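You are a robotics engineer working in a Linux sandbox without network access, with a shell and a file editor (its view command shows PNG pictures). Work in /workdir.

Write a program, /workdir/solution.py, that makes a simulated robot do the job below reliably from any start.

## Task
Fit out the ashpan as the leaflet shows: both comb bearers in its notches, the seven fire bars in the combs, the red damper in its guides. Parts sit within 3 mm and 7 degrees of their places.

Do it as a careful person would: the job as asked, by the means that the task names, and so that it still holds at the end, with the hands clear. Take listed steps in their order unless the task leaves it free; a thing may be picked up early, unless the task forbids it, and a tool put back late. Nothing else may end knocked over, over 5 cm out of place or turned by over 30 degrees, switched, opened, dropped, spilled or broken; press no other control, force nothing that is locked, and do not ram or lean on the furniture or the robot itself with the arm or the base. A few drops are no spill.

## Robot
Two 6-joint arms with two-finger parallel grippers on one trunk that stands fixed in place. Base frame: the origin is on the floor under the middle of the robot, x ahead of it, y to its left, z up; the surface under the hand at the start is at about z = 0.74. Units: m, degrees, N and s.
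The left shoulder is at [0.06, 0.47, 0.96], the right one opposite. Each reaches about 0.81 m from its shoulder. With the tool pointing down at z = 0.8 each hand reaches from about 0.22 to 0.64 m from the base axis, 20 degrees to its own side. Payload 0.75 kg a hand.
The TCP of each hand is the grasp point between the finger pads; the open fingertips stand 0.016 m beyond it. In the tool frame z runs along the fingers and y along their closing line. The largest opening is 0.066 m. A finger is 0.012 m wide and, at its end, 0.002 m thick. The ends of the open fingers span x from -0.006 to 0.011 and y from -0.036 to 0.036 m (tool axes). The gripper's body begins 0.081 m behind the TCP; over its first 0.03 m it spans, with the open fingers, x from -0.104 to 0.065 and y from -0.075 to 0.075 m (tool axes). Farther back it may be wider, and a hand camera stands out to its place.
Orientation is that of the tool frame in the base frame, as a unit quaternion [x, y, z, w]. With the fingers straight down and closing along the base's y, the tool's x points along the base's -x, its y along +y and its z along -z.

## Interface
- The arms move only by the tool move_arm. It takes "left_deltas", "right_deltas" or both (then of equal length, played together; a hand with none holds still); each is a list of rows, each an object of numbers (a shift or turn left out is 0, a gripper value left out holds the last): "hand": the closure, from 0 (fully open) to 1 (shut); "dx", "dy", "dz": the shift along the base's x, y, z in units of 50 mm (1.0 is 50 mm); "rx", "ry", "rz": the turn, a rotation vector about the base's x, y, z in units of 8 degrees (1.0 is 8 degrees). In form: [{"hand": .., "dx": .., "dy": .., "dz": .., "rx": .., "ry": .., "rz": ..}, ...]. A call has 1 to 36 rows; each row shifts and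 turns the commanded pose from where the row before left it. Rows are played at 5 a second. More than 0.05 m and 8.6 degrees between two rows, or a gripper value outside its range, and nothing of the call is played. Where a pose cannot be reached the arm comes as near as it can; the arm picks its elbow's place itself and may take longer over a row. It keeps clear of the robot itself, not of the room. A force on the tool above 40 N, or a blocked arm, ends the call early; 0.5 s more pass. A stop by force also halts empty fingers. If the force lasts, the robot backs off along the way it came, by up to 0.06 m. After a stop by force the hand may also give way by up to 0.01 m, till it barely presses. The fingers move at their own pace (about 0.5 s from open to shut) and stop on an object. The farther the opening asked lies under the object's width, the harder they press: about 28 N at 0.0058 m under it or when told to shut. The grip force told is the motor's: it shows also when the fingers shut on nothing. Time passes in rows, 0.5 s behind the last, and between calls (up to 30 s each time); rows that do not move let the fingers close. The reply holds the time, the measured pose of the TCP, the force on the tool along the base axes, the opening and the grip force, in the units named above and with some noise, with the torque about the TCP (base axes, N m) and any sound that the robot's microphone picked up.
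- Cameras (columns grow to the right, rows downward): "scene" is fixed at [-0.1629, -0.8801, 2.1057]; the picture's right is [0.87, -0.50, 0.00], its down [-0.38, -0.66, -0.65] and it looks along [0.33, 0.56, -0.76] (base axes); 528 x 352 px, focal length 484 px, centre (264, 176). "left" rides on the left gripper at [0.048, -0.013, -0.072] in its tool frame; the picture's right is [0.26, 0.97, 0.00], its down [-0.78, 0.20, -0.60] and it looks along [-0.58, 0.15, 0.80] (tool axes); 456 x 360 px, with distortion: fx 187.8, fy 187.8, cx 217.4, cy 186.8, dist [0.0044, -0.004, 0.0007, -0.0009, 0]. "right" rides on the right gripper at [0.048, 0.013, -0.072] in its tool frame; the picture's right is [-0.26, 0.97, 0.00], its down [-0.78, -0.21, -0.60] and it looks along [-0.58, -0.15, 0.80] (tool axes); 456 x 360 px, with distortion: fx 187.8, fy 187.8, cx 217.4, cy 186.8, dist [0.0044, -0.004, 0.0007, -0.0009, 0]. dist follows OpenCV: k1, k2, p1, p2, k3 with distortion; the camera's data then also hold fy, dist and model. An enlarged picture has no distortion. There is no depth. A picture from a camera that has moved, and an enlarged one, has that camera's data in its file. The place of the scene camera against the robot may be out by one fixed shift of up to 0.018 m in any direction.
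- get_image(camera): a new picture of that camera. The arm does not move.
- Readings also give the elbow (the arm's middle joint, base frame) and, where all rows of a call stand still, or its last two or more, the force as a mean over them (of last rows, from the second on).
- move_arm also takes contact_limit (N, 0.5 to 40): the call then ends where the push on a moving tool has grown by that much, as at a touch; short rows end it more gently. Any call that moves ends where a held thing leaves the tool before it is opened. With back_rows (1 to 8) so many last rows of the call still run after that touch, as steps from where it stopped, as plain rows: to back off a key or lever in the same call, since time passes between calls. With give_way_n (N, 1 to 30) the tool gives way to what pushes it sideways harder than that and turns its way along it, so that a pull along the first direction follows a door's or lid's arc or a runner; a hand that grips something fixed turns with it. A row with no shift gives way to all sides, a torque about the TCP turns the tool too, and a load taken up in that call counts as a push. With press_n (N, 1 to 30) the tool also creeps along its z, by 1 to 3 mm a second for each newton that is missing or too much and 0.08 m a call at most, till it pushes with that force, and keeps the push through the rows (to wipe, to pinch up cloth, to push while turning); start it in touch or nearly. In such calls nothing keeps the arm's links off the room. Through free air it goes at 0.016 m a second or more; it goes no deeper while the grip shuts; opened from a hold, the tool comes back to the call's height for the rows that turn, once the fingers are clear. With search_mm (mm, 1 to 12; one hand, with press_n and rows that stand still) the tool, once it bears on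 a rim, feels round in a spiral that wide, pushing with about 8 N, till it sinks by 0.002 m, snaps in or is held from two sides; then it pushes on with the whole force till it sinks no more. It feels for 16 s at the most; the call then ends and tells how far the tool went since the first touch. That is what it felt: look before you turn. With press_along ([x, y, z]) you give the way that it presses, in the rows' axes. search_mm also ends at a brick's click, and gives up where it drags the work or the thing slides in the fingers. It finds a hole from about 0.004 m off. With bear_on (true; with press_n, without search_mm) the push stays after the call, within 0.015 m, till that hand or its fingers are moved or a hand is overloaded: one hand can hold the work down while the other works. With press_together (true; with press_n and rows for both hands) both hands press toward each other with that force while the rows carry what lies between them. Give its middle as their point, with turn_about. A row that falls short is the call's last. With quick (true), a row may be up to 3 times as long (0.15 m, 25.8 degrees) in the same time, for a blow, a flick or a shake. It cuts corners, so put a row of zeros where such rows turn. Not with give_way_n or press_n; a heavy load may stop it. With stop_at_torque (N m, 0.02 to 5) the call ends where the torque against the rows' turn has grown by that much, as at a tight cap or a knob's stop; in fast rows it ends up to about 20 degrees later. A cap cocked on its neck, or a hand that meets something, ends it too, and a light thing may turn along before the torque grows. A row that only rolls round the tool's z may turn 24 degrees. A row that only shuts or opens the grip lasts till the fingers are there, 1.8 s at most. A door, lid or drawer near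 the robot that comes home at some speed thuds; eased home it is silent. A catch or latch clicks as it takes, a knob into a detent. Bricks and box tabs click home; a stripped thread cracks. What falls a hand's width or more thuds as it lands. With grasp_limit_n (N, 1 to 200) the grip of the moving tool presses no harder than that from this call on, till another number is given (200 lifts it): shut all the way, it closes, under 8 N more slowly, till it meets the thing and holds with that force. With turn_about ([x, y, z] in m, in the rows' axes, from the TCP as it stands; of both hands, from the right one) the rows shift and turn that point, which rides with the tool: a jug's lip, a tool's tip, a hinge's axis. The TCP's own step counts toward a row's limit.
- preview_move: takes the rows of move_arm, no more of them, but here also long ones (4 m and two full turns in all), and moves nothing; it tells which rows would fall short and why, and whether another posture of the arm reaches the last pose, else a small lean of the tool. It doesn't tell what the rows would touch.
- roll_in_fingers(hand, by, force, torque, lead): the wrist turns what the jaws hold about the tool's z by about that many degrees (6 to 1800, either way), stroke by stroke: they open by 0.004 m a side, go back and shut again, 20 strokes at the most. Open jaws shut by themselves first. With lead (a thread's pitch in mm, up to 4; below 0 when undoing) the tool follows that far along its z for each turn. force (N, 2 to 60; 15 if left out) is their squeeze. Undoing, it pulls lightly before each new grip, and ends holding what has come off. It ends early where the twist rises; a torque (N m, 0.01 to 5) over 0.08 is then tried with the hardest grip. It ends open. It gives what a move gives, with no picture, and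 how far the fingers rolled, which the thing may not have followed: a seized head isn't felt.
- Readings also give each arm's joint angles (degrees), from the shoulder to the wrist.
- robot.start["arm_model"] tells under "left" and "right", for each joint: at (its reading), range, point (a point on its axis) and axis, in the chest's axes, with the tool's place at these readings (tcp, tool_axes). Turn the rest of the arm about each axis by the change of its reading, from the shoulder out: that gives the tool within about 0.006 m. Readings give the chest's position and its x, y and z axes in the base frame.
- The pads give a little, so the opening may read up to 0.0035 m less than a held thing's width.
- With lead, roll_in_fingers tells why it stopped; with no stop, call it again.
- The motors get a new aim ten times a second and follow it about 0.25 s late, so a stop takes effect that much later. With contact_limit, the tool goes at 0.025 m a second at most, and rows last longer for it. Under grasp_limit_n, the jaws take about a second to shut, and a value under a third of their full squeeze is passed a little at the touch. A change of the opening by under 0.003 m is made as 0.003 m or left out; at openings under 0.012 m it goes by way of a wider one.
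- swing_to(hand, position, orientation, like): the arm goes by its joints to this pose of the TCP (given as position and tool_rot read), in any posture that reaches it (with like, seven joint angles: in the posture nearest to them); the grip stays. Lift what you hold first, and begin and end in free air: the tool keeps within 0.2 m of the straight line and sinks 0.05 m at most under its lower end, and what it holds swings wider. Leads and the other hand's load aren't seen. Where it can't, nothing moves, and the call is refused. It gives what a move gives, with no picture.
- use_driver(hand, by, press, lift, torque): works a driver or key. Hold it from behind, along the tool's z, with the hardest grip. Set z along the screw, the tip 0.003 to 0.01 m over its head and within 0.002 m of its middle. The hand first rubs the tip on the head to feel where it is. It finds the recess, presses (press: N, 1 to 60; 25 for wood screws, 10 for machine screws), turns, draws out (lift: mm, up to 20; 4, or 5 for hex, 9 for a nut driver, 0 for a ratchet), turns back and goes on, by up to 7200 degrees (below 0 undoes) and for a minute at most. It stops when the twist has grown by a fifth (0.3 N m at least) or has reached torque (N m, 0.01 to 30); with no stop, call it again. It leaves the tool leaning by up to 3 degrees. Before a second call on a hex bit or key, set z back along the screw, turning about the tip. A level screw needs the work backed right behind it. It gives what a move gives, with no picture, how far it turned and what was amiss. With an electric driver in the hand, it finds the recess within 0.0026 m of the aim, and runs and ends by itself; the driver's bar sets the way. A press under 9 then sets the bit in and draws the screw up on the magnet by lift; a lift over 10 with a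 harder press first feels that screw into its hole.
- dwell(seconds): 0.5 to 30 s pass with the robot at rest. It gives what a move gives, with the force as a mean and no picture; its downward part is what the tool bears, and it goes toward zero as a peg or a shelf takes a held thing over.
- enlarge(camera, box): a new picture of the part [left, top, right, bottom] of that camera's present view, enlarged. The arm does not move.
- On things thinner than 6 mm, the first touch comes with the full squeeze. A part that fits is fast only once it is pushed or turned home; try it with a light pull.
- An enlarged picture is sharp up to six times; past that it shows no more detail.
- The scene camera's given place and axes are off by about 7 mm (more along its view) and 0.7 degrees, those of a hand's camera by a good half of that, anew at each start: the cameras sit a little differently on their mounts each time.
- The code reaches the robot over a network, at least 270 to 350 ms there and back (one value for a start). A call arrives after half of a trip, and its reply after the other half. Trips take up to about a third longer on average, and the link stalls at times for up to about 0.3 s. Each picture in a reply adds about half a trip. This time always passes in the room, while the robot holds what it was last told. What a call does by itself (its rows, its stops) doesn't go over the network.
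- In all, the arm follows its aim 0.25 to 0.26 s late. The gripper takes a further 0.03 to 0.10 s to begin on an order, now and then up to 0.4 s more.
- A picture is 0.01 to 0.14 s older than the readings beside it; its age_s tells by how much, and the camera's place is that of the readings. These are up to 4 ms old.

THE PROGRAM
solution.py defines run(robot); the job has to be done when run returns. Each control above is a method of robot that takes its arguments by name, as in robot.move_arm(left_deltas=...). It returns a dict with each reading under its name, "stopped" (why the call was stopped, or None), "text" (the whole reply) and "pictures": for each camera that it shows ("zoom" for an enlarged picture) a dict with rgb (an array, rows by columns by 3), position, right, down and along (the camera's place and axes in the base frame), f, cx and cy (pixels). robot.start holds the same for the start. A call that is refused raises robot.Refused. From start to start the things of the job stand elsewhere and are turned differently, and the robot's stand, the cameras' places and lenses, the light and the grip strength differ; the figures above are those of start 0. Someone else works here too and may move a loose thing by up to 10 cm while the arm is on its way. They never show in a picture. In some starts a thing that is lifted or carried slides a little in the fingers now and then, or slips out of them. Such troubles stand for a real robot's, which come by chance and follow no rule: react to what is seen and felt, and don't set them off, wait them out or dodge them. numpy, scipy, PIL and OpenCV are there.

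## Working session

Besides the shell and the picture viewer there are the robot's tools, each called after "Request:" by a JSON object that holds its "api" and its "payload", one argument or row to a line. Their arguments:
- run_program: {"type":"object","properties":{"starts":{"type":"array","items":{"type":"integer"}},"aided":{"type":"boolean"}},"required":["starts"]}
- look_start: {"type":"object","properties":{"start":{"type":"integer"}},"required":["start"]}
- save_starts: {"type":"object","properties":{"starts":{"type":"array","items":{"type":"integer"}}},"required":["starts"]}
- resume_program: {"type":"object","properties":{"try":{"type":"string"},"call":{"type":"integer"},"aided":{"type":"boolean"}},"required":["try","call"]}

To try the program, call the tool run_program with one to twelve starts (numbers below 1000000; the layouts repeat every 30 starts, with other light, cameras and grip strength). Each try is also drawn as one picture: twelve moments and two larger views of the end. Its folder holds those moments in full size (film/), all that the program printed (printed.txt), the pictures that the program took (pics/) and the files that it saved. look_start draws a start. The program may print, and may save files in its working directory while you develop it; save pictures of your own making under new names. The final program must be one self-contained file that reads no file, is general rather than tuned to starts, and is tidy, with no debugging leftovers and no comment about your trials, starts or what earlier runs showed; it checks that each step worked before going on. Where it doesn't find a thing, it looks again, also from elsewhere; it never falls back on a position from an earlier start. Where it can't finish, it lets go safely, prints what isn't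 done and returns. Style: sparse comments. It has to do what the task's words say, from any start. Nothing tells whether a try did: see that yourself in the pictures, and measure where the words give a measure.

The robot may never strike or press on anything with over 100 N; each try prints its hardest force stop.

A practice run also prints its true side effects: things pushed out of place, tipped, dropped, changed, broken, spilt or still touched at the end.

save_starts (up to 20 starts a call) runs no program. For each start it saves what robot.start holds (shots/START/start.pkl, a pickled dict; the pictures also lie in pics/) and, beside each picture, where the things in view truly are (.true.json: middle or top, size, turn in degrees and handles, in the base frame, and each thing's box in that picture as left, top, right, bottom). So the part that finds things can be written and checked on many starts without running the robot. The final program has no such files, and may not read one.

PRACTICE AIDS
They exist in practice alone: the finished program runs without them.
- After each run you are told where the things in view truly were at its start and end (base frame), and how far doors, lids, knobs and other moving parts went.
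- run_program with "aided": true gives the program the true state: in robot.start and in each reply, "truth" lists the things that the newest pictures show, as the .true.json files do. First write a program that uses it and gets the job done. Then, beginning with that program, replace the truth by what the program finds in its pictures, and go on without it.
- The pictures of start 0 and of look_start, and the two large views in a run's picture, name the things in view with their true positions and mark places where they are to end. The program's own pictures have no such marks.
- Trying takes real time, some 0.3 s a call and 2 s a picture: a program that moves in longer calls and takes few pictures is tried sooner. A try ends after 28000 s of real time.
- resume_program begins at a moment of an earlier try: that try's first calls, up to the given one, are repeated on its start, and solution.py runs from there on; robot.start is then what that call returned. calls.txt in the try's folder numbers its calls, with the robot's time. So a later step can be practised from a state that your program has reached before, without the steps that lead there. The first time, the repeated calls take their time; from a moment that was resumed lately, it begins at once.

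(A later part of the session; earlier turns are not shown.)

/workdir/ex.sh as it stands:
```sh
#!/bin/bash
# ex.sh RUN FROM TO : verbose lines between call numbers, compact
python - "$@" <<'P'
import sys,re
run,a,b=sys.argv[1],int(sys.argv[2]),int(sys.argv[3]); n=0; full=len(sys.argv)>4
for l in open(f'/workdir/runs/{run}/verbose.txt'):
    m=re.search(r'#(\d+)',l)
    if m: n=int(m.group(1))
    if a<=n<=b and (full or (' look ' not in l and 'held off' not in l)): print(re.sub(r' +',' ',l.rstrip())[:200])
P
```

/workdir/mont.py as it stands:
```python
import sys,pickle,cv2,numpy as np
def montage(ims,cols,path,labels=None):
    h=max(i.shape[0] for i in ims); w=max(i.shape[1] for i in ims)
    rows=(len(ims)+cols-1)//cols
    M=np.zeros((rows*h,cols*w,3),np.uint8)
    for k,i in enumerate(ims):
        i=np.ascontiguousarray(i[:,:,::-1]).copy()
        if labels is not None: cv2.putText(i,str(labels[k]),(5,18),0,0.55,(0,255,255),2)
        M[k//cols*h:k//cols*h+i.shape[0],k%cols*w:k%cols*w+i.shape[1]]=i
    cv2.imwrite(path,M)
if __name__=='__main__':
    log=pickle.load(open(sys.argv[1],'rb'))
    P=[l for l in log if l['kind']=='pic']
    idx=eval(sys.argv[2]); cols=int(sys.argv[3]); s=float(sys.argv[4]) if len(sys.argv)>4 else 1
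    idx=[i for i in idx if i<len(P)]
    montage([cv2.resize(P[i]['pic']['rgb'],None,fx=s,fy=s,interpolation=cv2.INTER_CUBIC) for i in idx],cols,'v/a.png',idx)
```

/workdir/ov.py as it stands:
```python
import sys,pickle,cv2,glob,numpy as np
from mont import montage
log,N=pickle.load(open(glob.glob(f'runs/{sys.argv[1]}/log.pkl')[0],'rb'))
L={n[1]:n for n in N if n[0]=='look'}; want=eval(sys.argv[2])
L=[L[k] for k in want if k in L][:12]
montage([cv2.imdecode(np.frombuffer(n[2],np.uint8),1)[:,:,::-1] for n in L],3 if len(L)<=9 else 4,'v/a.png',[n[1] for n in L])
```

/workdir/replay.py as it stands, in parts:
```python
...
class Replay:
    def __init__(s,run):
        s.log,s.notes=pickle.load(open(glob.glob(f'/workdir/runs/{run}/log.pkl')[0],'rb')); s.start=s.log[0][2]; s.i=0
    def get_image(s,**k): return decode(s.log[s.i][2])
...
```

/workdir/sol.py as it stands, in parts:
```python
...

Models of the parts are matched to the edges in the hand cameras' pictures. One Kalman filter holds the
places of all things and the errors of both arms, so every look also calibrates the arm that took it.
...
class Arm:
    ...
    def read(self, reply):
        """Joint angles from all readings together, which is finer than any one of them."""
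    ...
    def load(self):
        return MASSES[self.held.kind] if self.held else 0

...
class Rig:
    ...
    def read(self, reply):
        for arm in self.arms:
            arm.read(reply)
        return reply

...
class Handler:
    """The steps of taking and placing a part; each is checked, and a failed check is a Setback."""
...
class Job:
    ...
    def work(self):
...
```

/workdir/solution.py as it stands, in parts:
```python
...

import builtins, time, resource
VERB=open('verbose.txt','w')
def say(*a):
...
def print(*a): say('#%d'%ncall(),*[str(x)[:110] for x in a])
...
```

View /workdir/v/a.png

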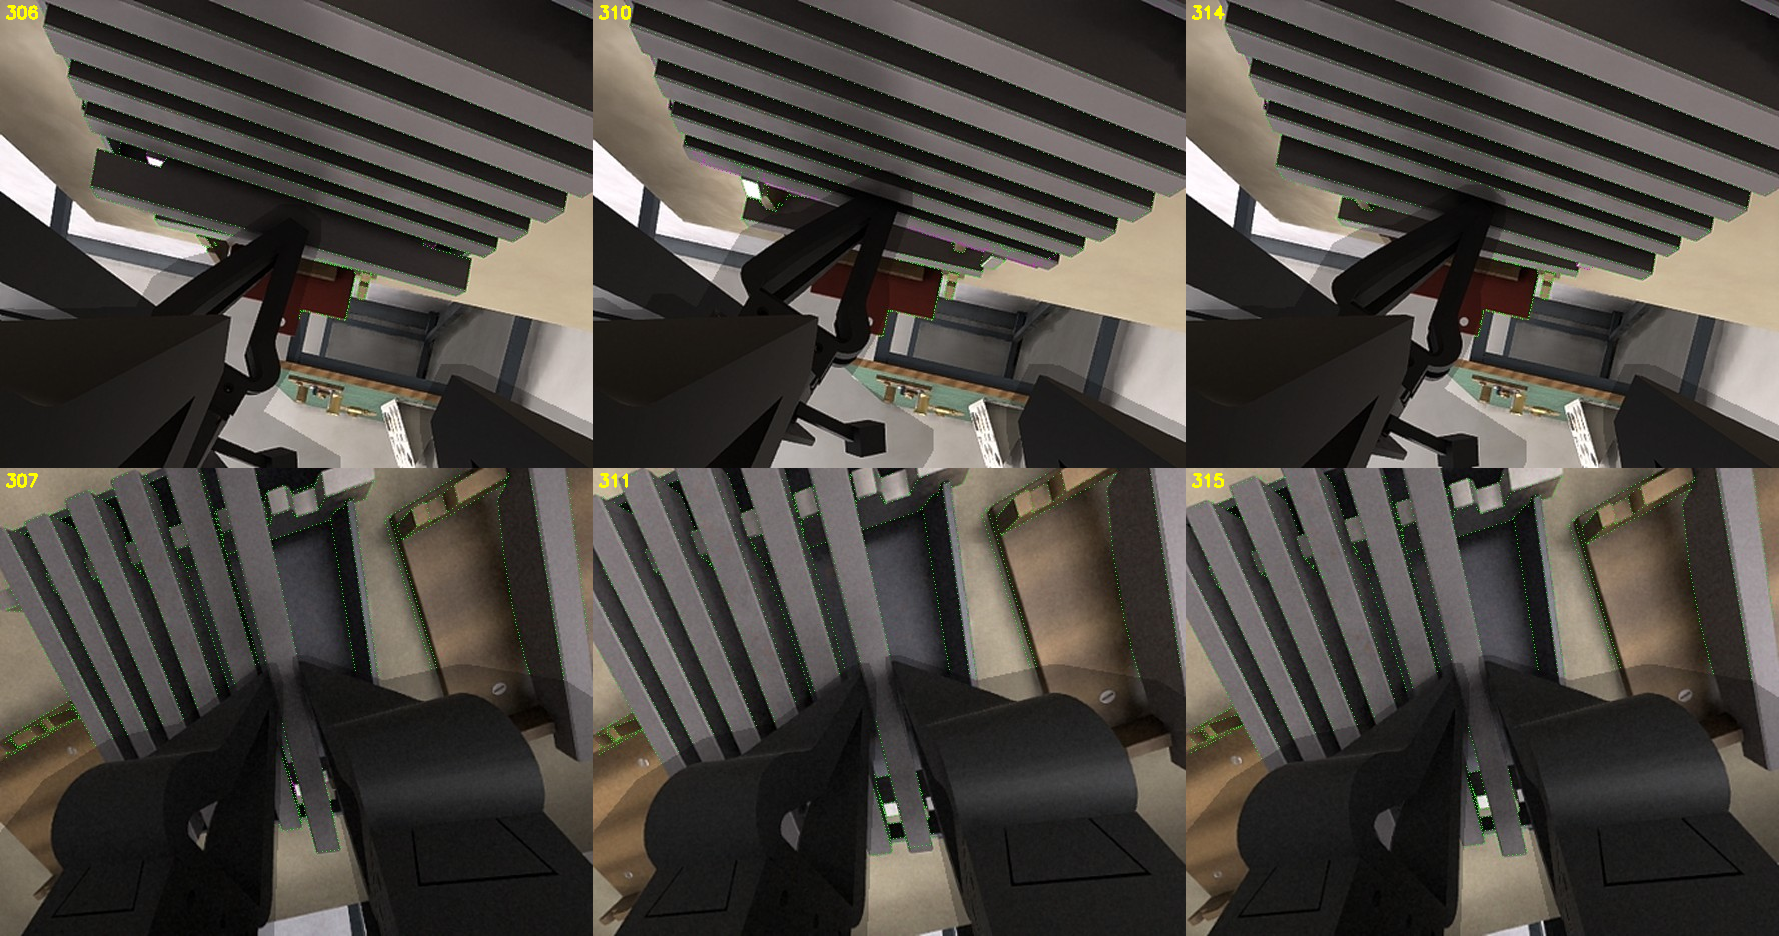

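```bash
cd /workdir && mkdir -p old020 st && sed '/^import builtins, time, resource/,$d' runs/020_start10/solution.py > old020/sol.py && cat > mkstates.py <<'E'
# replays a run with the code that made it; saves the rig at the start of each put
import sys,pickle,copy,importlib.util,cv2,numpy as np,os
run=sys.argv[1]; upto=int(sys.argv[2])
src=open(f'/workdir/runs/{run}/solution.py').read().split('\nimport builtins, time, resource')[0]
import types; sol=types.ModuleType('sol'); sys.modules['sol']=sol; exec(src,sol.__dict__)
log,_=pickle.load(open(f'/workdir/runs/{run}/log.pkl','rb')); del _
log=log[:upto+60]
class Stop(BaseException): pass
class Seq:
    class Refused(Exception): pass
    start=log[0][2]; i=0
    def __getattr__(s,name):
        def call(**k):
            s.i+=1
            if s.i>upto: raise Stop
            n,k0,r=log[s.i]; assert n==name,(s.i,n,name)
            if isinstance(r,tuple): raise s.Refused(r[1])
            r=dict(r)
            if r.get('pictures'): r['pictures']={c:{**p,'rgb':cv2.imdecode(np.frombuffer(p['rgb'],np.uint8),1)} for c,p in r['pictures'].items()}
            return r
        return call
R=Seq(); job=sol.Job(R); out=[]
put=sol.Handler.put
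def hooked(h,arm,seat,local):
    job.rig.robot=None; out.append((R.i,pickle.dumps((job.rig,arm,seat,local)))); job.rig.robot=R
    return put(h,arm,seat,local)
sol.Handler.put=hooked
try: job.work()
except (Stop,AssertionError) as e: print('ended',R.i,e)
pickle.dump((log,out),open(f'/workdir/st/{run}.pkl','wb')); print(run,[i for i,_ in out])
E
export OMP_NUM_THREADS=1; (python mkstates.py 020_start9 330; python mkstates.py 020_start10 300;  python mkstates.py 020_start13 180) > /tmp/a.txt 2>&1 & (python mkstates.py 020_start12 355; python mkstates.py 020_start4 330) > /tmp/b.txt 2>&1; wait; cat /tmp/a.txt /tmp/b.txt | cut -c1-200; ./ex.sh 020_start0 228 270
```

```text
Looking again: fire bar 6 does not sit right
ended 331 
020_start9 [86, 120, 149, 178, 207, 240, 269, 298]
Looking again: fire bar 3 does not sit right
Looking again: no grip takes a bar to its seat
Looking again: fire bar 4 does not sit right
ended 301 
020_start10 [87, 128, 158, 177, 198, 269]
Looking again: fire bar 1 does not sit right
ended 181 
020_start13 [86, 117, 154]
Looking again: a move was stopped: stopped in row 5 (left hand): the held thing left the tool; the commanded pose is now the measured one
Looking again: fire bar 6 does not go down into its place
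ended 356 
020_start12 [86, 115, 144, 196, 225, 258, 287, 318]
Looking again: fire bar 2 does not sit right
Looking again: no grip takes a bar to its seat
Looking again: fire bar 4 does not go down into its place
ended 331 
020_start4 [86, 119, 148, 186, 266, 298]
 #230 gap l 24.0 -> 24.3 0.0 t 367.4
 #231 reach l z 63.8 miss [-0.34 0.05 -0.31] F [ 0.6 -0.9 0.8] gap 24.3
 #232 reach l z 43.8 miss [ 0.2 -0.84 0.88] F [0.4 0.1 1.3] gap 24.3
 #233 gap l 0.0 -> 11.3 28.9 t 372.2
!! #234 Looking again: a move was stopped: stopped in row 6 (left hand): the held thing left the tool; the commanded pose is now the
 #235 gap l 66.0 -> 65.9 0.2 t 375.6
 #247 gap r 66.0 -> 65.8 0.0 t 396.3
 review pan0:0.82 rac1:0.29 rac2:nan bea3:0.69 bea4:0.57 bar6:nan bar7:nan bar8:0.94 bar9:0.68 bar10:0.81 bar11:nan dam12:nan
 adopt 1500 bar5 [395. 140. 768.] [ -29. 0. -178.]
 adopt 1500 rac1 [394. 204. 754.] [-0. -0. 2.]
 review bar5:0.75 rac1:0.64
 searched; missing [] cpu 54 mem 778
TAKE #251 bar8 left r0 o-0 l15 gap 17 [392. 40. 789.] [ -0. 0. 175.]
 #252 gap l 30.0 -> 29.9 0.0 t 412.1
 #255 gap l 17.0 -> 16.9 0.1 t 419.8
 #256 reach l z 88.9 miss [ 0.01 -0. 0.43] F [ 0.5 0.1 -0.6] gap 16.9
 #257 reach l z 68.9 miss [-0.31 -0.02 0.32] F [-0.3 -0.3 1. ] gap 16.9
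 #258 gap l 0.0 -> 11.3 27.9 t 424.6
 #259 reach l z 129.0 miss [-0.96 0.63 -5.27] F [ 0. -0.7 -4.9] gap 11.2
PUT #260 fire bar 2 left
 watch (array([-0.13, -0.92, -0.38]), np.float64(0.25))
 to seat [ 0.39 -1.18 48.63 -0.08 -1.18 0.13]
 #266 reach l z 80.2 miss [ 1.69 -7.39 14.84] F [-2. 1. 13.1] gap 11.4
 to seat [-1.41 8.08 26.11 1.08 -2.65 -1.12]
 #270 reach l z 80.6 miss [ 0.57 -8.46 13.55] F [-1.9 -0.6 15.9] gap 11.4
```

```bash
cd /workdir && grep "SEATED\|TAKE\|PUT" runs/020_start0/verbose.txt | head -18 | cut -c1-150; python ov.py 020_start0 "[238,241,250,254,264,265]"
```

```text
TAKE #77 bea3 right r0 o0 l15 gap 20 [ 405. -201.  775.] [  -0.   -0. -178.]
PUT #86 comb bearer 1 right
  SEATED comb bearer 1 [ 0.21 -0.65  0.53 -2.46  0.07 -0.08] doubt [0.12 0.15 0.15 0.35 0.12 0.1 ]
TAKE #106 bea4 right r0 o-11 l15 gap 13 [ 406. -234.  775.] [-0. -0.  2.]
PUT #115 comb bearer 2 right
  SEATED comb bearer 2 [ 0.49  0.32  0.58  2.72 -0.14 -0.16] doubt [0.12 0.15 0.14 0.31 0.11 0.11]
TAKE #135 bar9 left r0 o-0 l15 gap 24 [393. 236. 764.] [-0.  0.  2.]
PUT #144 fire bar 1 left
  SEATED fire bar 1 [ 0.2   0.    0.2  -1.82  0.06 -0.35] doubt [0.14 0.15 0.13 0.3  0.11 0.13]
TAKE #168 bar10 left r0 o-0 l15 gap 24 [392. 269. 764.] [0. 0. 2.]
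PUT #177 fire bar 2 left
  SEATED fire bar 2 [-0.15 -0.92  0.1  -1.67  0.03 -0.3 ] doubt [0.14 0.15 0.13 0.3  0.11 0.13]
TAKE #197 bar8 left r0 o-0 l15 gap 24 [394. 204. 764.] [1. 0. 2.]
PUT #206 fire bar 3 left
  SEATED fire bar 3 [-0.54 -0.53  0.01 -2.16  0.07 -0.02] doubt [0.14 0.15 0.13 0.3  0.11 0.13]
TAKE #226 bar5 left r0 o0 l15 gap 24 [396. 137. 764.] [ 0. -0.  2.]
TAKE #251 bar8 left r0 o-0 l15 gap 17 [392.  40. 789.] [ -0.   0. 175.]
PUT #260 fire bar 2 left
```

View /workdir/v/a.png

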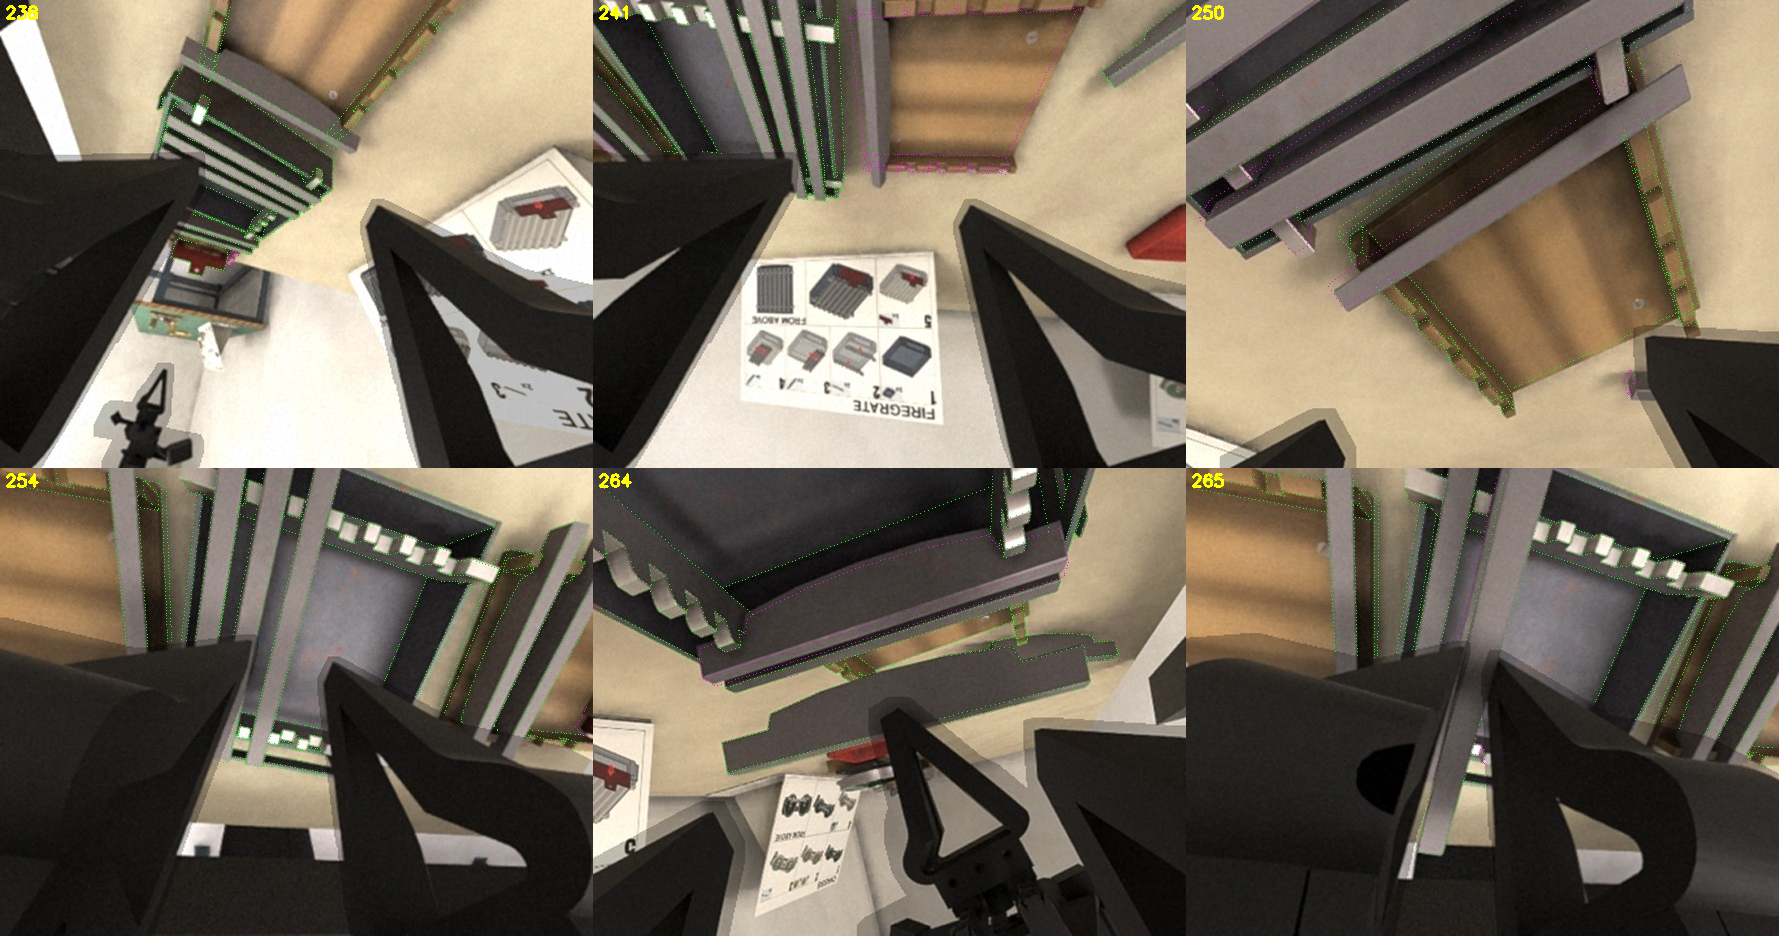

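```bash
cd /workdir && ls && wc -l lib/* && cat mk.sh && cat lib/a_geom.py
```

```text
an1.py
an2.py
an3.py
an4.py
an5.py
an6.py
an7.py
ba2.pkl
cal1.pkl
cal1.py
cal2.py
chk1.py
dev_ba.py
dev_ba2.py
dev_ba3.py
dev_cad.py
dev_hooks.py
dev_rect.py
dev_truth.py
devlog.py
ex.sh
fing1.py
fing2.py
hand_ov.py
layouts.py
lib
mk.sh
mkstates.py
mktruth.py
mont.py
old020
old_j_job.py
ov.py
pics
plot.py
replay.py
runs
shots
sol.py
solution.py
src
st
start0
t_col.py
t_cover.py
t_ekf.py
t_find.py
t_find2.py
t_find3.py
t_pan.py
t_plan.py
tools_layouts.py
v
x_first.py
x_second.py
x_servo.py
x_servo2.py
x_servo3.py
x_servo4.py
x_stock.py
x_survey.py
x_zoom.py
  209 lib/a_geom.py
  233 lib/b_belief.py
  176 lib/c_arm.py
  110 lib/d_rig.py
   52 lib/e_route.py
  214 lib/f_find.py
  146 lib/g_plan.py
  190 lib/h_scout.py
  254 lib/j_job.py
 1584 total
#!/bin/bash
# mk.sh [extra files] : builds sol.py (library only) and solution.py
cd /workdir; cat lib/[a-z]_*.py > sol.py; cat sol.py "$@" > solution.py
"""Fit out the ashpan: two comb bearers, seven fire bars, then the damper.

Models of the parts are matched to the edges in the hand cameras' pictures. One Kalman filter holds the
places of all things and the errors of both arms, so every look also calibrates the arm that took it.
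"""
import itertools

import cv2
import numpy as np
from scipy.linalg import block_diag
from scipy.ndimage import maximum_filter1d
from scipy.optimize import linear_sum_assignment
from scipy.spatial import ConvexHull, cKDTree
from scipy.spatial.transform import Rotation

MM, DEG = 0.001, np.pi / 180
TABLE = 0.74
RANDOM = np.random.default_rng(0)


class Setback(Exception):
    """A step did not work; the job takes a new look and plans again."""


# ---------------------------------------------------------------- poses

def pose(shift=(0, 0, 0), turn=(0, 0, 0)):
    T = np.eye(4)
    T[:3, :3] = cv2.Rodrigues(np.array(turn, float))[0]
    T[:3, 3] = shift
    return T


def invert(T):
    out = np.eye(4)
    out[:3, :3], out[:3, 3] = T[:3, :3].T, -T[:3, :3].T @ T[:3, 3]
    return out


def apply(T, points):
    return points @ T[:3, :3].T + T[:3, 3]


def raised(T, height):
    return pose((0, 0, height)) @ T


def step_between(A, B):
    """Shift and rotation vector, in the outer axes, that take pose A to pose B."""
    return np.r_[B[:3, 3] - A[:3, 3], Rotation.from_matrix(B[:3, :3] @ A[:3, :3].T).as_rotvec()]


def adjoint(T):
    R, out = T[:3, :3], np.zeros((6, 6))
    out[:3, :3] = out[3:, 3:] = R
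    out[:3, 3:] = np.cross(T[:3, 3], R.T).T
    return out


def unit(v):
    return v / np.maximum(np.linalg.norm(v, axis=-1, keepdims=True), 1e-12)


def spread(shift, turn):
    """Standard deviations of a pose, from millimetres and degrees."""
    return np.r_[np.ones(3) * shift * MM, np.ones(3) * turn * DEG]


# ---------------------------------------------------------------- shapes, as unions of convex pieces in mm

class Shape:
    def __init__(self, pieces, spacing=2 * MM):
        self.pieces = [np.array(p, float) * MM for p in pieces]
        planes, lines = [], []
        for v in self.pieces:
            faces = ConvexHull(v).equations
            faces = faces[np.unique(faces.round(5), axis=0, return_index=True)[1]]
            on = np.abs(v @ faces[:, :3].T + faces[:, 3]) < 1e-7
            planes.append(faces)
            lines += [(v[i], v[j]) for i, j in itertools.combinations(range(len(v)), 2) if (on[i] & on[j]).sum() > 1]
        most = max(map(len, planes))
        self.planes = np.array([np.vstack([f] + [f[:1]] * (most - len(f))) for f in planes])
        self.low, self.high = np.vstack(self.pieces).min(0), np.vstack(self.pieces).max(0)
        self.middle = (self.low + self.high) / 2
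        self.sample_edges(lines, spacing)

    def sample_edges(self, lines, spacing):
        around = (np.arange(24)[:, None] + 0.37) * np.pi / 12
        rows = []
        for k, (a, b) in enumerate(lines):
            n = max(1, round(np.linalg.norm(b - a) / spacing))
            along = unit(b - a)
            across = unit(np.cross(along, (0.3, 0.5, 0.8)))
            ring = 0.05 * MM * (np.cos(around) * across + np.sin(around) * np.cross(along, across))
            points = a + (np.arange(n)[:, None] + 0.5) / n * (b - a)
            solid = (self.distance((points[:, None] + ring).reshape(-1, 3)) < 1e-9).reshape(n, 24).sum(1)
            rows += [np.r_[p, (b - a) / n, k, s] for p, s in zip(points, solid) if s < 24 and abs(s - 12) > 1]
        rows = np.array(rows)
        rows = rows[np.sort(np.unique(rows[:, :3].round(4), axis=0, return_index=True)[1])]
        self.points, self.steps, self.line, self.convex = rows[:, :3], rows[:, 3:6], rows[:, 6], rows[:, 7] < 12
        self.rank = np.arange(len(rows)) * 0.618034 % 1
        self.cloud = np.vstack([self.points[self.convex][::2]] + self.pieces)

    def distance(self, points):
        return (self.planes[:, :, :3] @ points.T + self.planes[:, :, 3:]).max(1).min(0)

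    def cast(self, origin, rays):
        """How far along each ray the shape is met, in ray lengths."""
        out = np.full(len(rays), np.inf)
        with np.errstate(all='ignore'):
            a, b = (self.low - origin) / rays, (self.high - origin) / rays
            near = np.minimum(a, b).max(1) <= np.maximum(a, b).min(1)
            slope = self.planes[:, :, :3] @ rays[near].T
            t = -(self.planes[:, :, :3] @ origin + self.planes[:, :, 3])[:, :, None] / slope
        enter, leave = np.where(slope < 0, t, -np.inf).max(1), np.where(slope >= 0, t, np.inf).min(1)
        out[near] = np.where((enter < leave) & (enter > 0), enter, np.inf).min(0)
        return out


def clearance(first, second, limit):
    """Least distance, up to limit, between two lists of (shape, pose)."""
    for (a, A), (b, B) in itertools.product(first, second):
        centres = apply(A, a.middle) - apply(B, b.middle)
        if np.linalg.norm(centres) - (np.linalg.norm(a.high - a.low) + np.linalg.norm(b.high - b.low)) / 2 > limit:
            continue
        for mover, solid, T in ((a, b, invert(B) @ A), (b, a, invert(A) @ B)):
            points = apply(T, mover.cloud)
            points = points[((points > solid.low - limit) & (points < solid.high + limit)).all(1)]
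            if len(points):
                limit = min(limit, solid.distance(points).min())
    return limit


def box(x0, x1, y0, y1, z0, z1):
    return np.array(list(itertools.product((x0, x1), (y0, y1), (z0, z1))), float)


def slab_xz(outline, y0, y1):
    return np.array([(x, y, z) for x, z in outline for y in (y0, y1)], float)


def slab_yz(outline, x0, x1):
    return np.array([(x, y, z) for y, z in outline for x in (x0, x1)], float)


def mirrored(pieces, axis):
    return pieces + [p * np.where(np.arange(3) == axis, -1, 1) for p in pieces]


def teeth(slots, end, floor, top, narrow, wide):
    """Outlines of the teeth that stand between tapered slots."""
    feet = [-end] + [s + d for s in slots for d in (-narrow, narrow)] + [end]
    tops = [-end] + [s + d for s in slots for d in (-wide, wide)] + [end]
    return [[(feet[i], floor), (feet[i + 1], floor), (tops[i + 1], top), (tops[i], top)] for i in range(0, len(feet), 2)]


def pan_pieces():
    side = [box(78.2, 81, -91, 91, 0, 40), box(48.2, 78.2, -91, -88.2, 12, 38.6),
            box(58, 66, -95.6, -91, 3.8, 42), box(51, 66, -98.1, -95.6, 3.8, 43.5)]
    side += mirrored([slab_yz([(69.8, 40), (91, 40), (91, 50), (71.2, 50), (69.8, 48.3)], 78.2, 81)], 1)
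    side.append(slab_yz([(s * y, z) for y, z in ((60.2, 40), (60.2, 48.3), (58.8, 50)) for s in (-1, 1)], 78.2, 81))
    return mirrored(side, 0) + [box(-78.2, 78.2, -88.2, 88.2, 0, 3), box(-78.2, 78.2, 88.2, 91, 0, 50),
                                box(-78.2, 78.2, -91, -88.2, 0, 12), box(-78.2, 78.2, -91, -88.2, 38.6, 50),
                                box(-66, 66, -98.1, -91, 0, 3.8)]


def bar_pieces():
    outlines = [(85, 0), (85, 15)], [(60, 15), (57, 22.5), (28.5, 26.6), (3, 28)]
    return [[(a * x, b * (6 - z / 7), -z) for x, z in o for a in (-1, 1) for b in (-1, 1)] for o in outlines]


def bearer_pieces():
    back = [box(-88, 88, -4, 4, -14.5, -9), slab_xz([(-76.8, -14.5), (76.8, -14.5), (72.6, -25), (-72.6, -25)], -4, 4)]
    return back + [slab_xz(t, -4, 4) for t in teeth(range(-63, 64, 21), 88, -9, 0, 4.5, 6.9)]


def damper_pieces():
    plate = [(s * x, z) for x, z in ((57, -24), (57, -64), (53.5, -68)) for s in (-1, 1)]
    return [slab_xz(plate, -1.5, 1.5), box(-16, 16, -1.5, 1.5, -24, 0)]


RACK_SLOTS = range(-66, 67, 33)
IN_RACK = {'bar': 38, 'bearer': 47, 'damper': 76}


def rack_pieces():
    rail = [box(62, 70, -78, 78, 8, 22)] + [slab_yz(t, 62, 70) for t in teeth(RACK_SLOTS, 78, 22, 28, 4.2, 6.2)]
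    return mirrored(rail, 0) + [box(-76, 76, -80, 80, 0, 8)]


def finger_pieces(side):
    wedge = [(x, y, 16) for x in (-1.2, 8.6) for y in (0, 1.8)] + [(x, y, -34) for x in (-19.1, 18.7) for y in (5, 23.8)]
    return [np.array(wedge) * (1, side, 1)]


def knuckle_pieces(side):
    layers = (-24, -15, 15, 6, 23), (-33, -20, 22, 6, 33), (-45, -24, 24, 7, 39), (-81, -24, 22, 7, 39)
    return [[(x, side * y, z) for z, x0, x1, y0, y1 in layers for x in (x0, x1) for y in (y0, y1)]]


SHAPES = {'pan': Shape(pan_pieces()), 'rack': Shape(rack_pieces()), 'bar': Shape(bar_pieces()),
          'bearer': Shape(bearer_pieces()), 'damper': Shape(damper_pieces())}
FINGERS = {s: Shape(finger_pieces(s)) for s in (-1, 1)}
KNUCKLES = {s: Shape(knuckle_pieces(s), 4 * MM) for s in (-1, 1)}
PALM = Shape([box(-28, 28, -75, 75, -112, -81), box(28, 70, -25, 25, -102, -70), box(-115, -25, -25, 25, -162, -98),
              box(-30, 30, -30, 30, -225, -112)], 4 * MM)
FOREARM = Shape([box(-25, 300, -32, 32, -25, 25)], 8 * MM)
UPPER_ARM = Shape([box(-25, 75, -35, 35, -25, 320)], 8 * MM)
TIP = np.array([3.7, 0, 16]) * MM
```

```bash
cd /workdir && cat lib/b_belief.py
```

```text
# ---------------------------------------------------------------- what is known, and how well

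class Belief:
    """Kalman filter over the errors of all frames, six values to a frame."""
    SIZE = 6 * 40

    def __init__(self):
        self.frames = []
        self.P = np.zeros((self.SIZE, self.SIZE))

    def update(self, A, S, H, found):
        """Take in a pose error `found` with prior covariance S, information H and Jacobian A."""
        PA = self.P @ A.T
        change = PA @ np.linalg.solve(S, found)
        self.P -= PA @ np.linalg.solve(np.eye(6) + H @ S, H) @ PA.T
        self.P = (self.P + self.P.T) / 2
        for frame in self.frames:
            frame.nudge(change[frame.slot])


class Frame:
    def __init__(self, belief, parent, local, sigma):
        self.belief, self.slot = belief, slice(6 * len(belief.frames), 6 * len(belief.frames) + 6)
        belief.frames.append(self)
        self.reset(parent, local, sigma)

    def reset(self, parent, local, sigma):
        self.parent, self.local = parent, local
        self.belief.P[self.slot] = self.belief.P[:, self.slot] = 0
        self.loosen(sigma)

    def loosen(self, sigma, axes=np.eye(6)):
        self.belief.P[self.slot, self.slot] += (axes * sigma ** 2) @ axes.T

    def nudge(self, change):
        self.local = self.local @ pose(change[:3], change[3:])

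    def pose(self):
        return self.parent.pose() @ self.local if self.parent else self.local

    def twists(self):
        return adjoint(self.pose())

    def jacobian(self):
        J = self.parent.jacobian() if self.parent else np.zeros((6, Belief.SIZE))
        J[:, self.slot] += self.twists()
        return J

    def against(self, other):
        """Jacobian of this frame's error against another frame, in its own axes."""
        return adjoint(invert(self.pose())) @ (self.jacobian() - (other.jacobian() if other else 0))

    def doubt(self, other):
        A = self.against(other)
        return np.sqrt(np.diag(A @ self.belief.P @ A.T))

    def attach(self, parent):
        """Go with another parent from now on, keeping the pose and what is known about it."""
        A = np.eye(Belief.SIZE)
        A[self.slot] = self.against(parent)
        self.belief.P = A @ self.belief.P @ A.T
        self.parent, self.local = parent, invert(parent.pose()) @ self.pose() if parent else self.pose()


class Thing(Frame):
    def __init__(self, belief, kind):
        super().__init__(belief, None, np.eye(4), np.zeros(6))
        self.kind, self.shape = kind, SHAPES[kind]
        self.known = False

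    def solid(self):
        return self.shape, self.pose()

    def middle(self):
        return apply(self.pose(), self.shape.middle)


# ---------------------------------------------------------------- pictures

class Picture:
    def __init__(self, data):
        self.f, self.centre = data['f'], np.array([data['cx'], data['cy']])
        self.zoom = round(self.f / 188)
        rgb = data['rgb']
        if 'dist' in data:
            K = np.array([[self.f, 0, data['cx'] - 0.5], [0, data['fy'], data['cy'] - 0.5], [0, 0, 1]])
            maps = cv2.initUndistortRectifyMap(K, np.array(data['dist']), None, K, rgb.shape[1::-1], cv2.CV_32FC1)
            rgb = cv2.remap(rgb, *maps, cv2.INTER_CUBIC, borderMode=cv2.BORDER_REPLICATE)
        self.rgb = rgb
        self.size = np.array(rgb.shape[1::-1])
        self.smooth = cv2.GaussianBlur(rgb.astype(np.float32), (0, 0), 0.7)
        self.log = cv2.GaussianBlur(np.log(rgb.astype(np.float32) + 25), (0, 0), 0.9)
        self.free, self.clues, self.support = np.ones(rgb.shape[:2], bool), None, {}
        self.told = pose(data['position'], Rotation.from_matrix(
            np.array([data['right'], data['down'], data['along']]).T).as_rotvec())

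    def project(self, points):
        return points[..., :2] / np.maximum(points[..., 2:], MM) * self.f + self.centre

    def shows(self, points, masked=True):
        u = self.project(points)
        ok = (points[:, 2] > 0.02) & ((u > 4) & (u < self.size - 4)).all(1)
        if masked:
            ok[ok] = self.free[u[ok, 1].astype(int), u[ok, 0].astype(int)]
        return ok

    def mask(self, solids, margin):
        """Mark as hidden what these solids, given in the camera's frame, cover."""
        cover = np.zeros(self.free.shape, np.uint8)
        for shape, T in solids:
            for piece in shape.pieces:
                v = apply(T, piece)
                cuts = [a + (b - a) * (a[2] - 5 * MM) / (a[2] - b[2])
                        for a in v[v[:, 2] > 5 * MM] for b in v[v[:, 2] <= 5 * MM]]
                if (v[:, 2] > 5 * MM).any():
                    corners = self.project(np.vstack([v[v[:, 2] > 5 * MM]] + cuts))
                    cv2.fillConvexPoly(cover, cv2.convexHull(corners.astype(np.int32)), 1)
        self.free = cv2.dilate(cover, np.ones((2 * margin + 1,) * 2, np.uint8)) == 0

    def gradients(self, image, u, normal, reach, outward):
        """Contrast across and along each edge point, at the offsets -reach..reach along its normal."""
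        across = np.arange(-reach - 1, reach + 2)[None, :, None, None] * normal[:, None, None]
        along = np.array([-1.5, 0, 1.5])[:, None] * (normal[:, ::-1] * (1, -1))[:, None, None]
        at = (u[:, None, None] + across + along - 0.5).astype(np.float32)
        values = cv2.remap(image, at.reshape(len(u), -1, 2), None, cv2.INTER_LINEAR, borderMode=cv2.BORDER_REPLICATE)
        values = values.reshape(*at.shape[:3], 3)
        rise = (values[:, 2:] - values[:, :-2]).mean(2) / 2
        if outward:
            rise = np.maximum(rise, 0)
        return np.linalg.norm(rise, axis=-1), np.linalg.norm(values[:, 1:-1, 2] - values[:, 1:-1, 0], axis=-1) / 3


class Edges:
    """The edge points of some solids that a picture should show, kept in the axes of one frame."""

    def __init__(self, picture, seen_from, solids, others, outline=False):
        """solids are given in that frame, others in the camera's; seen_from is the frame's pose in the camera's."""
        self.picture, self.outline = picture, outline
        blockers = [(s, invert(T)) for s, T in others + [(s, seen_from @ T) for s, T in solids]]
        parts = []
        for k, (shape, T) in enumerate(solids):
            P, D = apply(seen_from @ T, shape.points), shape.steps @ (seen_from @ T)[:3, :3].T
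            length = np.linalg.norm(picture.project(P + D) - picture.project(P), axis=1)
            keep = np.flatnonzero(picture.shows(P, not outline) & (shape.rank < length / 2.5))
            if outline:
                keep = keep[shape.points[keep, 2] > -22 * MM]
                side = unit(np.cross(D, P))[keep] * 0.2 * MM
                own = invert(seen_from @ T)
                hits = [np.isfinite(shape.cast(own[:3, 3], (P[keep] + s * side) @ own[:3, :3].T)) for s in (1, -1)]
                D[keep[hits[1]]] *= -1
                keep = keep[hits[0] != hits[1]]
            for blocker, B in blockers:
                keep = keep[blocker.cast(B[:3, 3], P[keep] @ B[:3, :3].T) > 0.998]
            parts.append(np.c_[apply(T, shape.points[keep]), D[keep] @ seen_from[:3, :3], shape.line[keep] + 1000 * k,
                               shape.convex[keep]])
        rows = np.vstack(parts)
        self.points, self.along, self.convex = rows[:, :3], unit(rows[:, 3:6]), rows[:, 7] > 0
        self.line = np.unique(rows[:, 6], return_inverse=True)[1]
        self.count = len(rows)

    def linearize(self, T):
        """Pixels, normals and the Jacobian of the offsets along them by the frame's error."""
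        P = apply(T, self.points)
        u = self.picture.project(P)
        tangent = unit(self.picture.project(P + self.along @ T[:3, :3].T * 1e-4) - u)
        normal = tangent[:, ::-1] * (-1, 1)
        g = np.c_[normal, -(normal * P[:, :2]).sum(1) / P[:, 2]] * (self.picture.f / P[:, 2:]) @ T[:3, :3]
        return u, normal, np.c_[g, np.cross(self.points, g)]

    def search(self, T, S):
        """The error, within the covariance S, that puts most points on edges."""
        pick = RANDOM.permutation(self.count)[:400]
        u, normal, J = (a[pick] for a in self.linearize(T))
        sigma = np.percentile(np.sqrt(((J @ S) * J).sum(1)), 90)
        if sigma < 0.8:
            return np.zeros(6)
        reach = int(min(45, 3.5 * sigma + 3))
        across, along = self.picture.gradients(self.picture.log, u, normal, reach, self.outline)
        peaks = np.maximum(0, across ** 2 - 6 * along ** 2) / (across ** 2 + 0.03 ** 2)
        peaks *= across >= maximum_filter1d(across, 3, axis=1)
        L = np.linalg.cholesky(S)
        J = J @ L
        tries = RANDOM.normal(size=(2000, 6)) * RANDOM.uniform(0.3, 1.5, (2000, 1))
        for blur in [b for b in (6, 4, 3, 2, 1.4) if b < sigma] + [1]:
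            reward = np.max([np.roll(peaks, k, 1) * np.exp(-0.5 * (k / blur) ** 2)
                             for k in range(-int(2 * blur), int(2 * blur) + 1)], 0)
            reward -= reward.mean(1, keepdims=True)
            reward[:, [0, -1]] = 0
            jitter = np.linalg.cholesky(np.linalg.inv(6 * J.T @ J / len(J) / blur ** 2 + 4 * np.eye(6)))
            for _ in range(3):
                offsets = np.clip(np.rint(tries @ J.T + reach), 0, 2 * reach).astype(int)
                merit = reward[np.arange(len(J)), offsets].mean(1) - 0.003 * (tries ** 2).sum(1)
                best = tries[np.argsort(-merit)[:40]]
                tries = np.vstack([best, np.repeat(best, 10, 0) + RANDOM.normal(size=(400, 6)) @ jitter.T])
        return L @ tries[0]

    def match(self, u, normal, radius):
        """Offset of the nearest clear edge from each point, and its quality from 0 to 1."""
        reach = int(radius) + 2
        across, along = self.picture.gradients(self.picture.smooth, u, normal, reach, self.outline)
        before, mid, after = across[:, :-2], across[:, 1:-1], across[:, 2:]
        peak = (mid >= after) & (mid > before) & (mid > 2.5 * along[:, 1:-1]) & (mid > 2.5)
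        offset = np.arange(1 - reach, reach) + 0.5 * (before - after) / np.minimum(before - 2 * mid + after, -1e-6)
        quality = peak * mid / (mid + 5) * np.maximum(0, 1 - (offset / radius) ** 2) ** 2
        best = np.arange(len(u)), quality.argmax(1)
        return np.where(quality[best] > 0, offset[best], 0), quality[best]

    def crowded(self, u, normal):
        """Points with another edge so close beside them that the two blur together."""
        a, b = cKDTree(u).query_pairs(5, output_type='ndarray').T
        apart = np.abs(((u[a] - u[b]) * normal[a]).sum(1))
        close = (np.abs((normal[a] * normal[b]).sum(1)) > 0.9) & (apart > 0.3) & (apart < 3)
        return np.isin(np.arange(len(u)), np.r_[a[close], b[close]])

    def fit(self, T, S, guess=None):
        """Returns the frame's error, the information on it and how well the picture supports it."""
        if guess is None:
            found = self.search(T, S)
        else:
            found = guess + self.search(T @ pose(guess[:3], guess[3:]), np.diag(spread(3, 1.5) ** 2))
        prior = np.linalg.inv(S)
        crowded = self.crowded(*self.linearize(T)[:2])
        for radius in (3, 2.5, 2, 1.5, 1.5):
            u, normal, J = self.linearize(T @ pose(found[:3], found[3:]))
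            offset, quality = self.match(u, normal, radius)
            weight = quality * np.where(crowded, 1, 6)
            weight /= 1 + np.bincount(self.line, weight)[self.line] * np.where(crowded, 0.5, 0.15) ** 2
            H = J.T @ (J * weight[:, None])
            found = np.linalg.solve(prior + H, H @ found + J.T @ (weight * offset))
        weight = np.where(self.convex, 1, 0.2) * np.where(crowded, 0.5, 1)
        return found, H, np.average(np.minimum(1, quality / 0.4), weights=weight)
```

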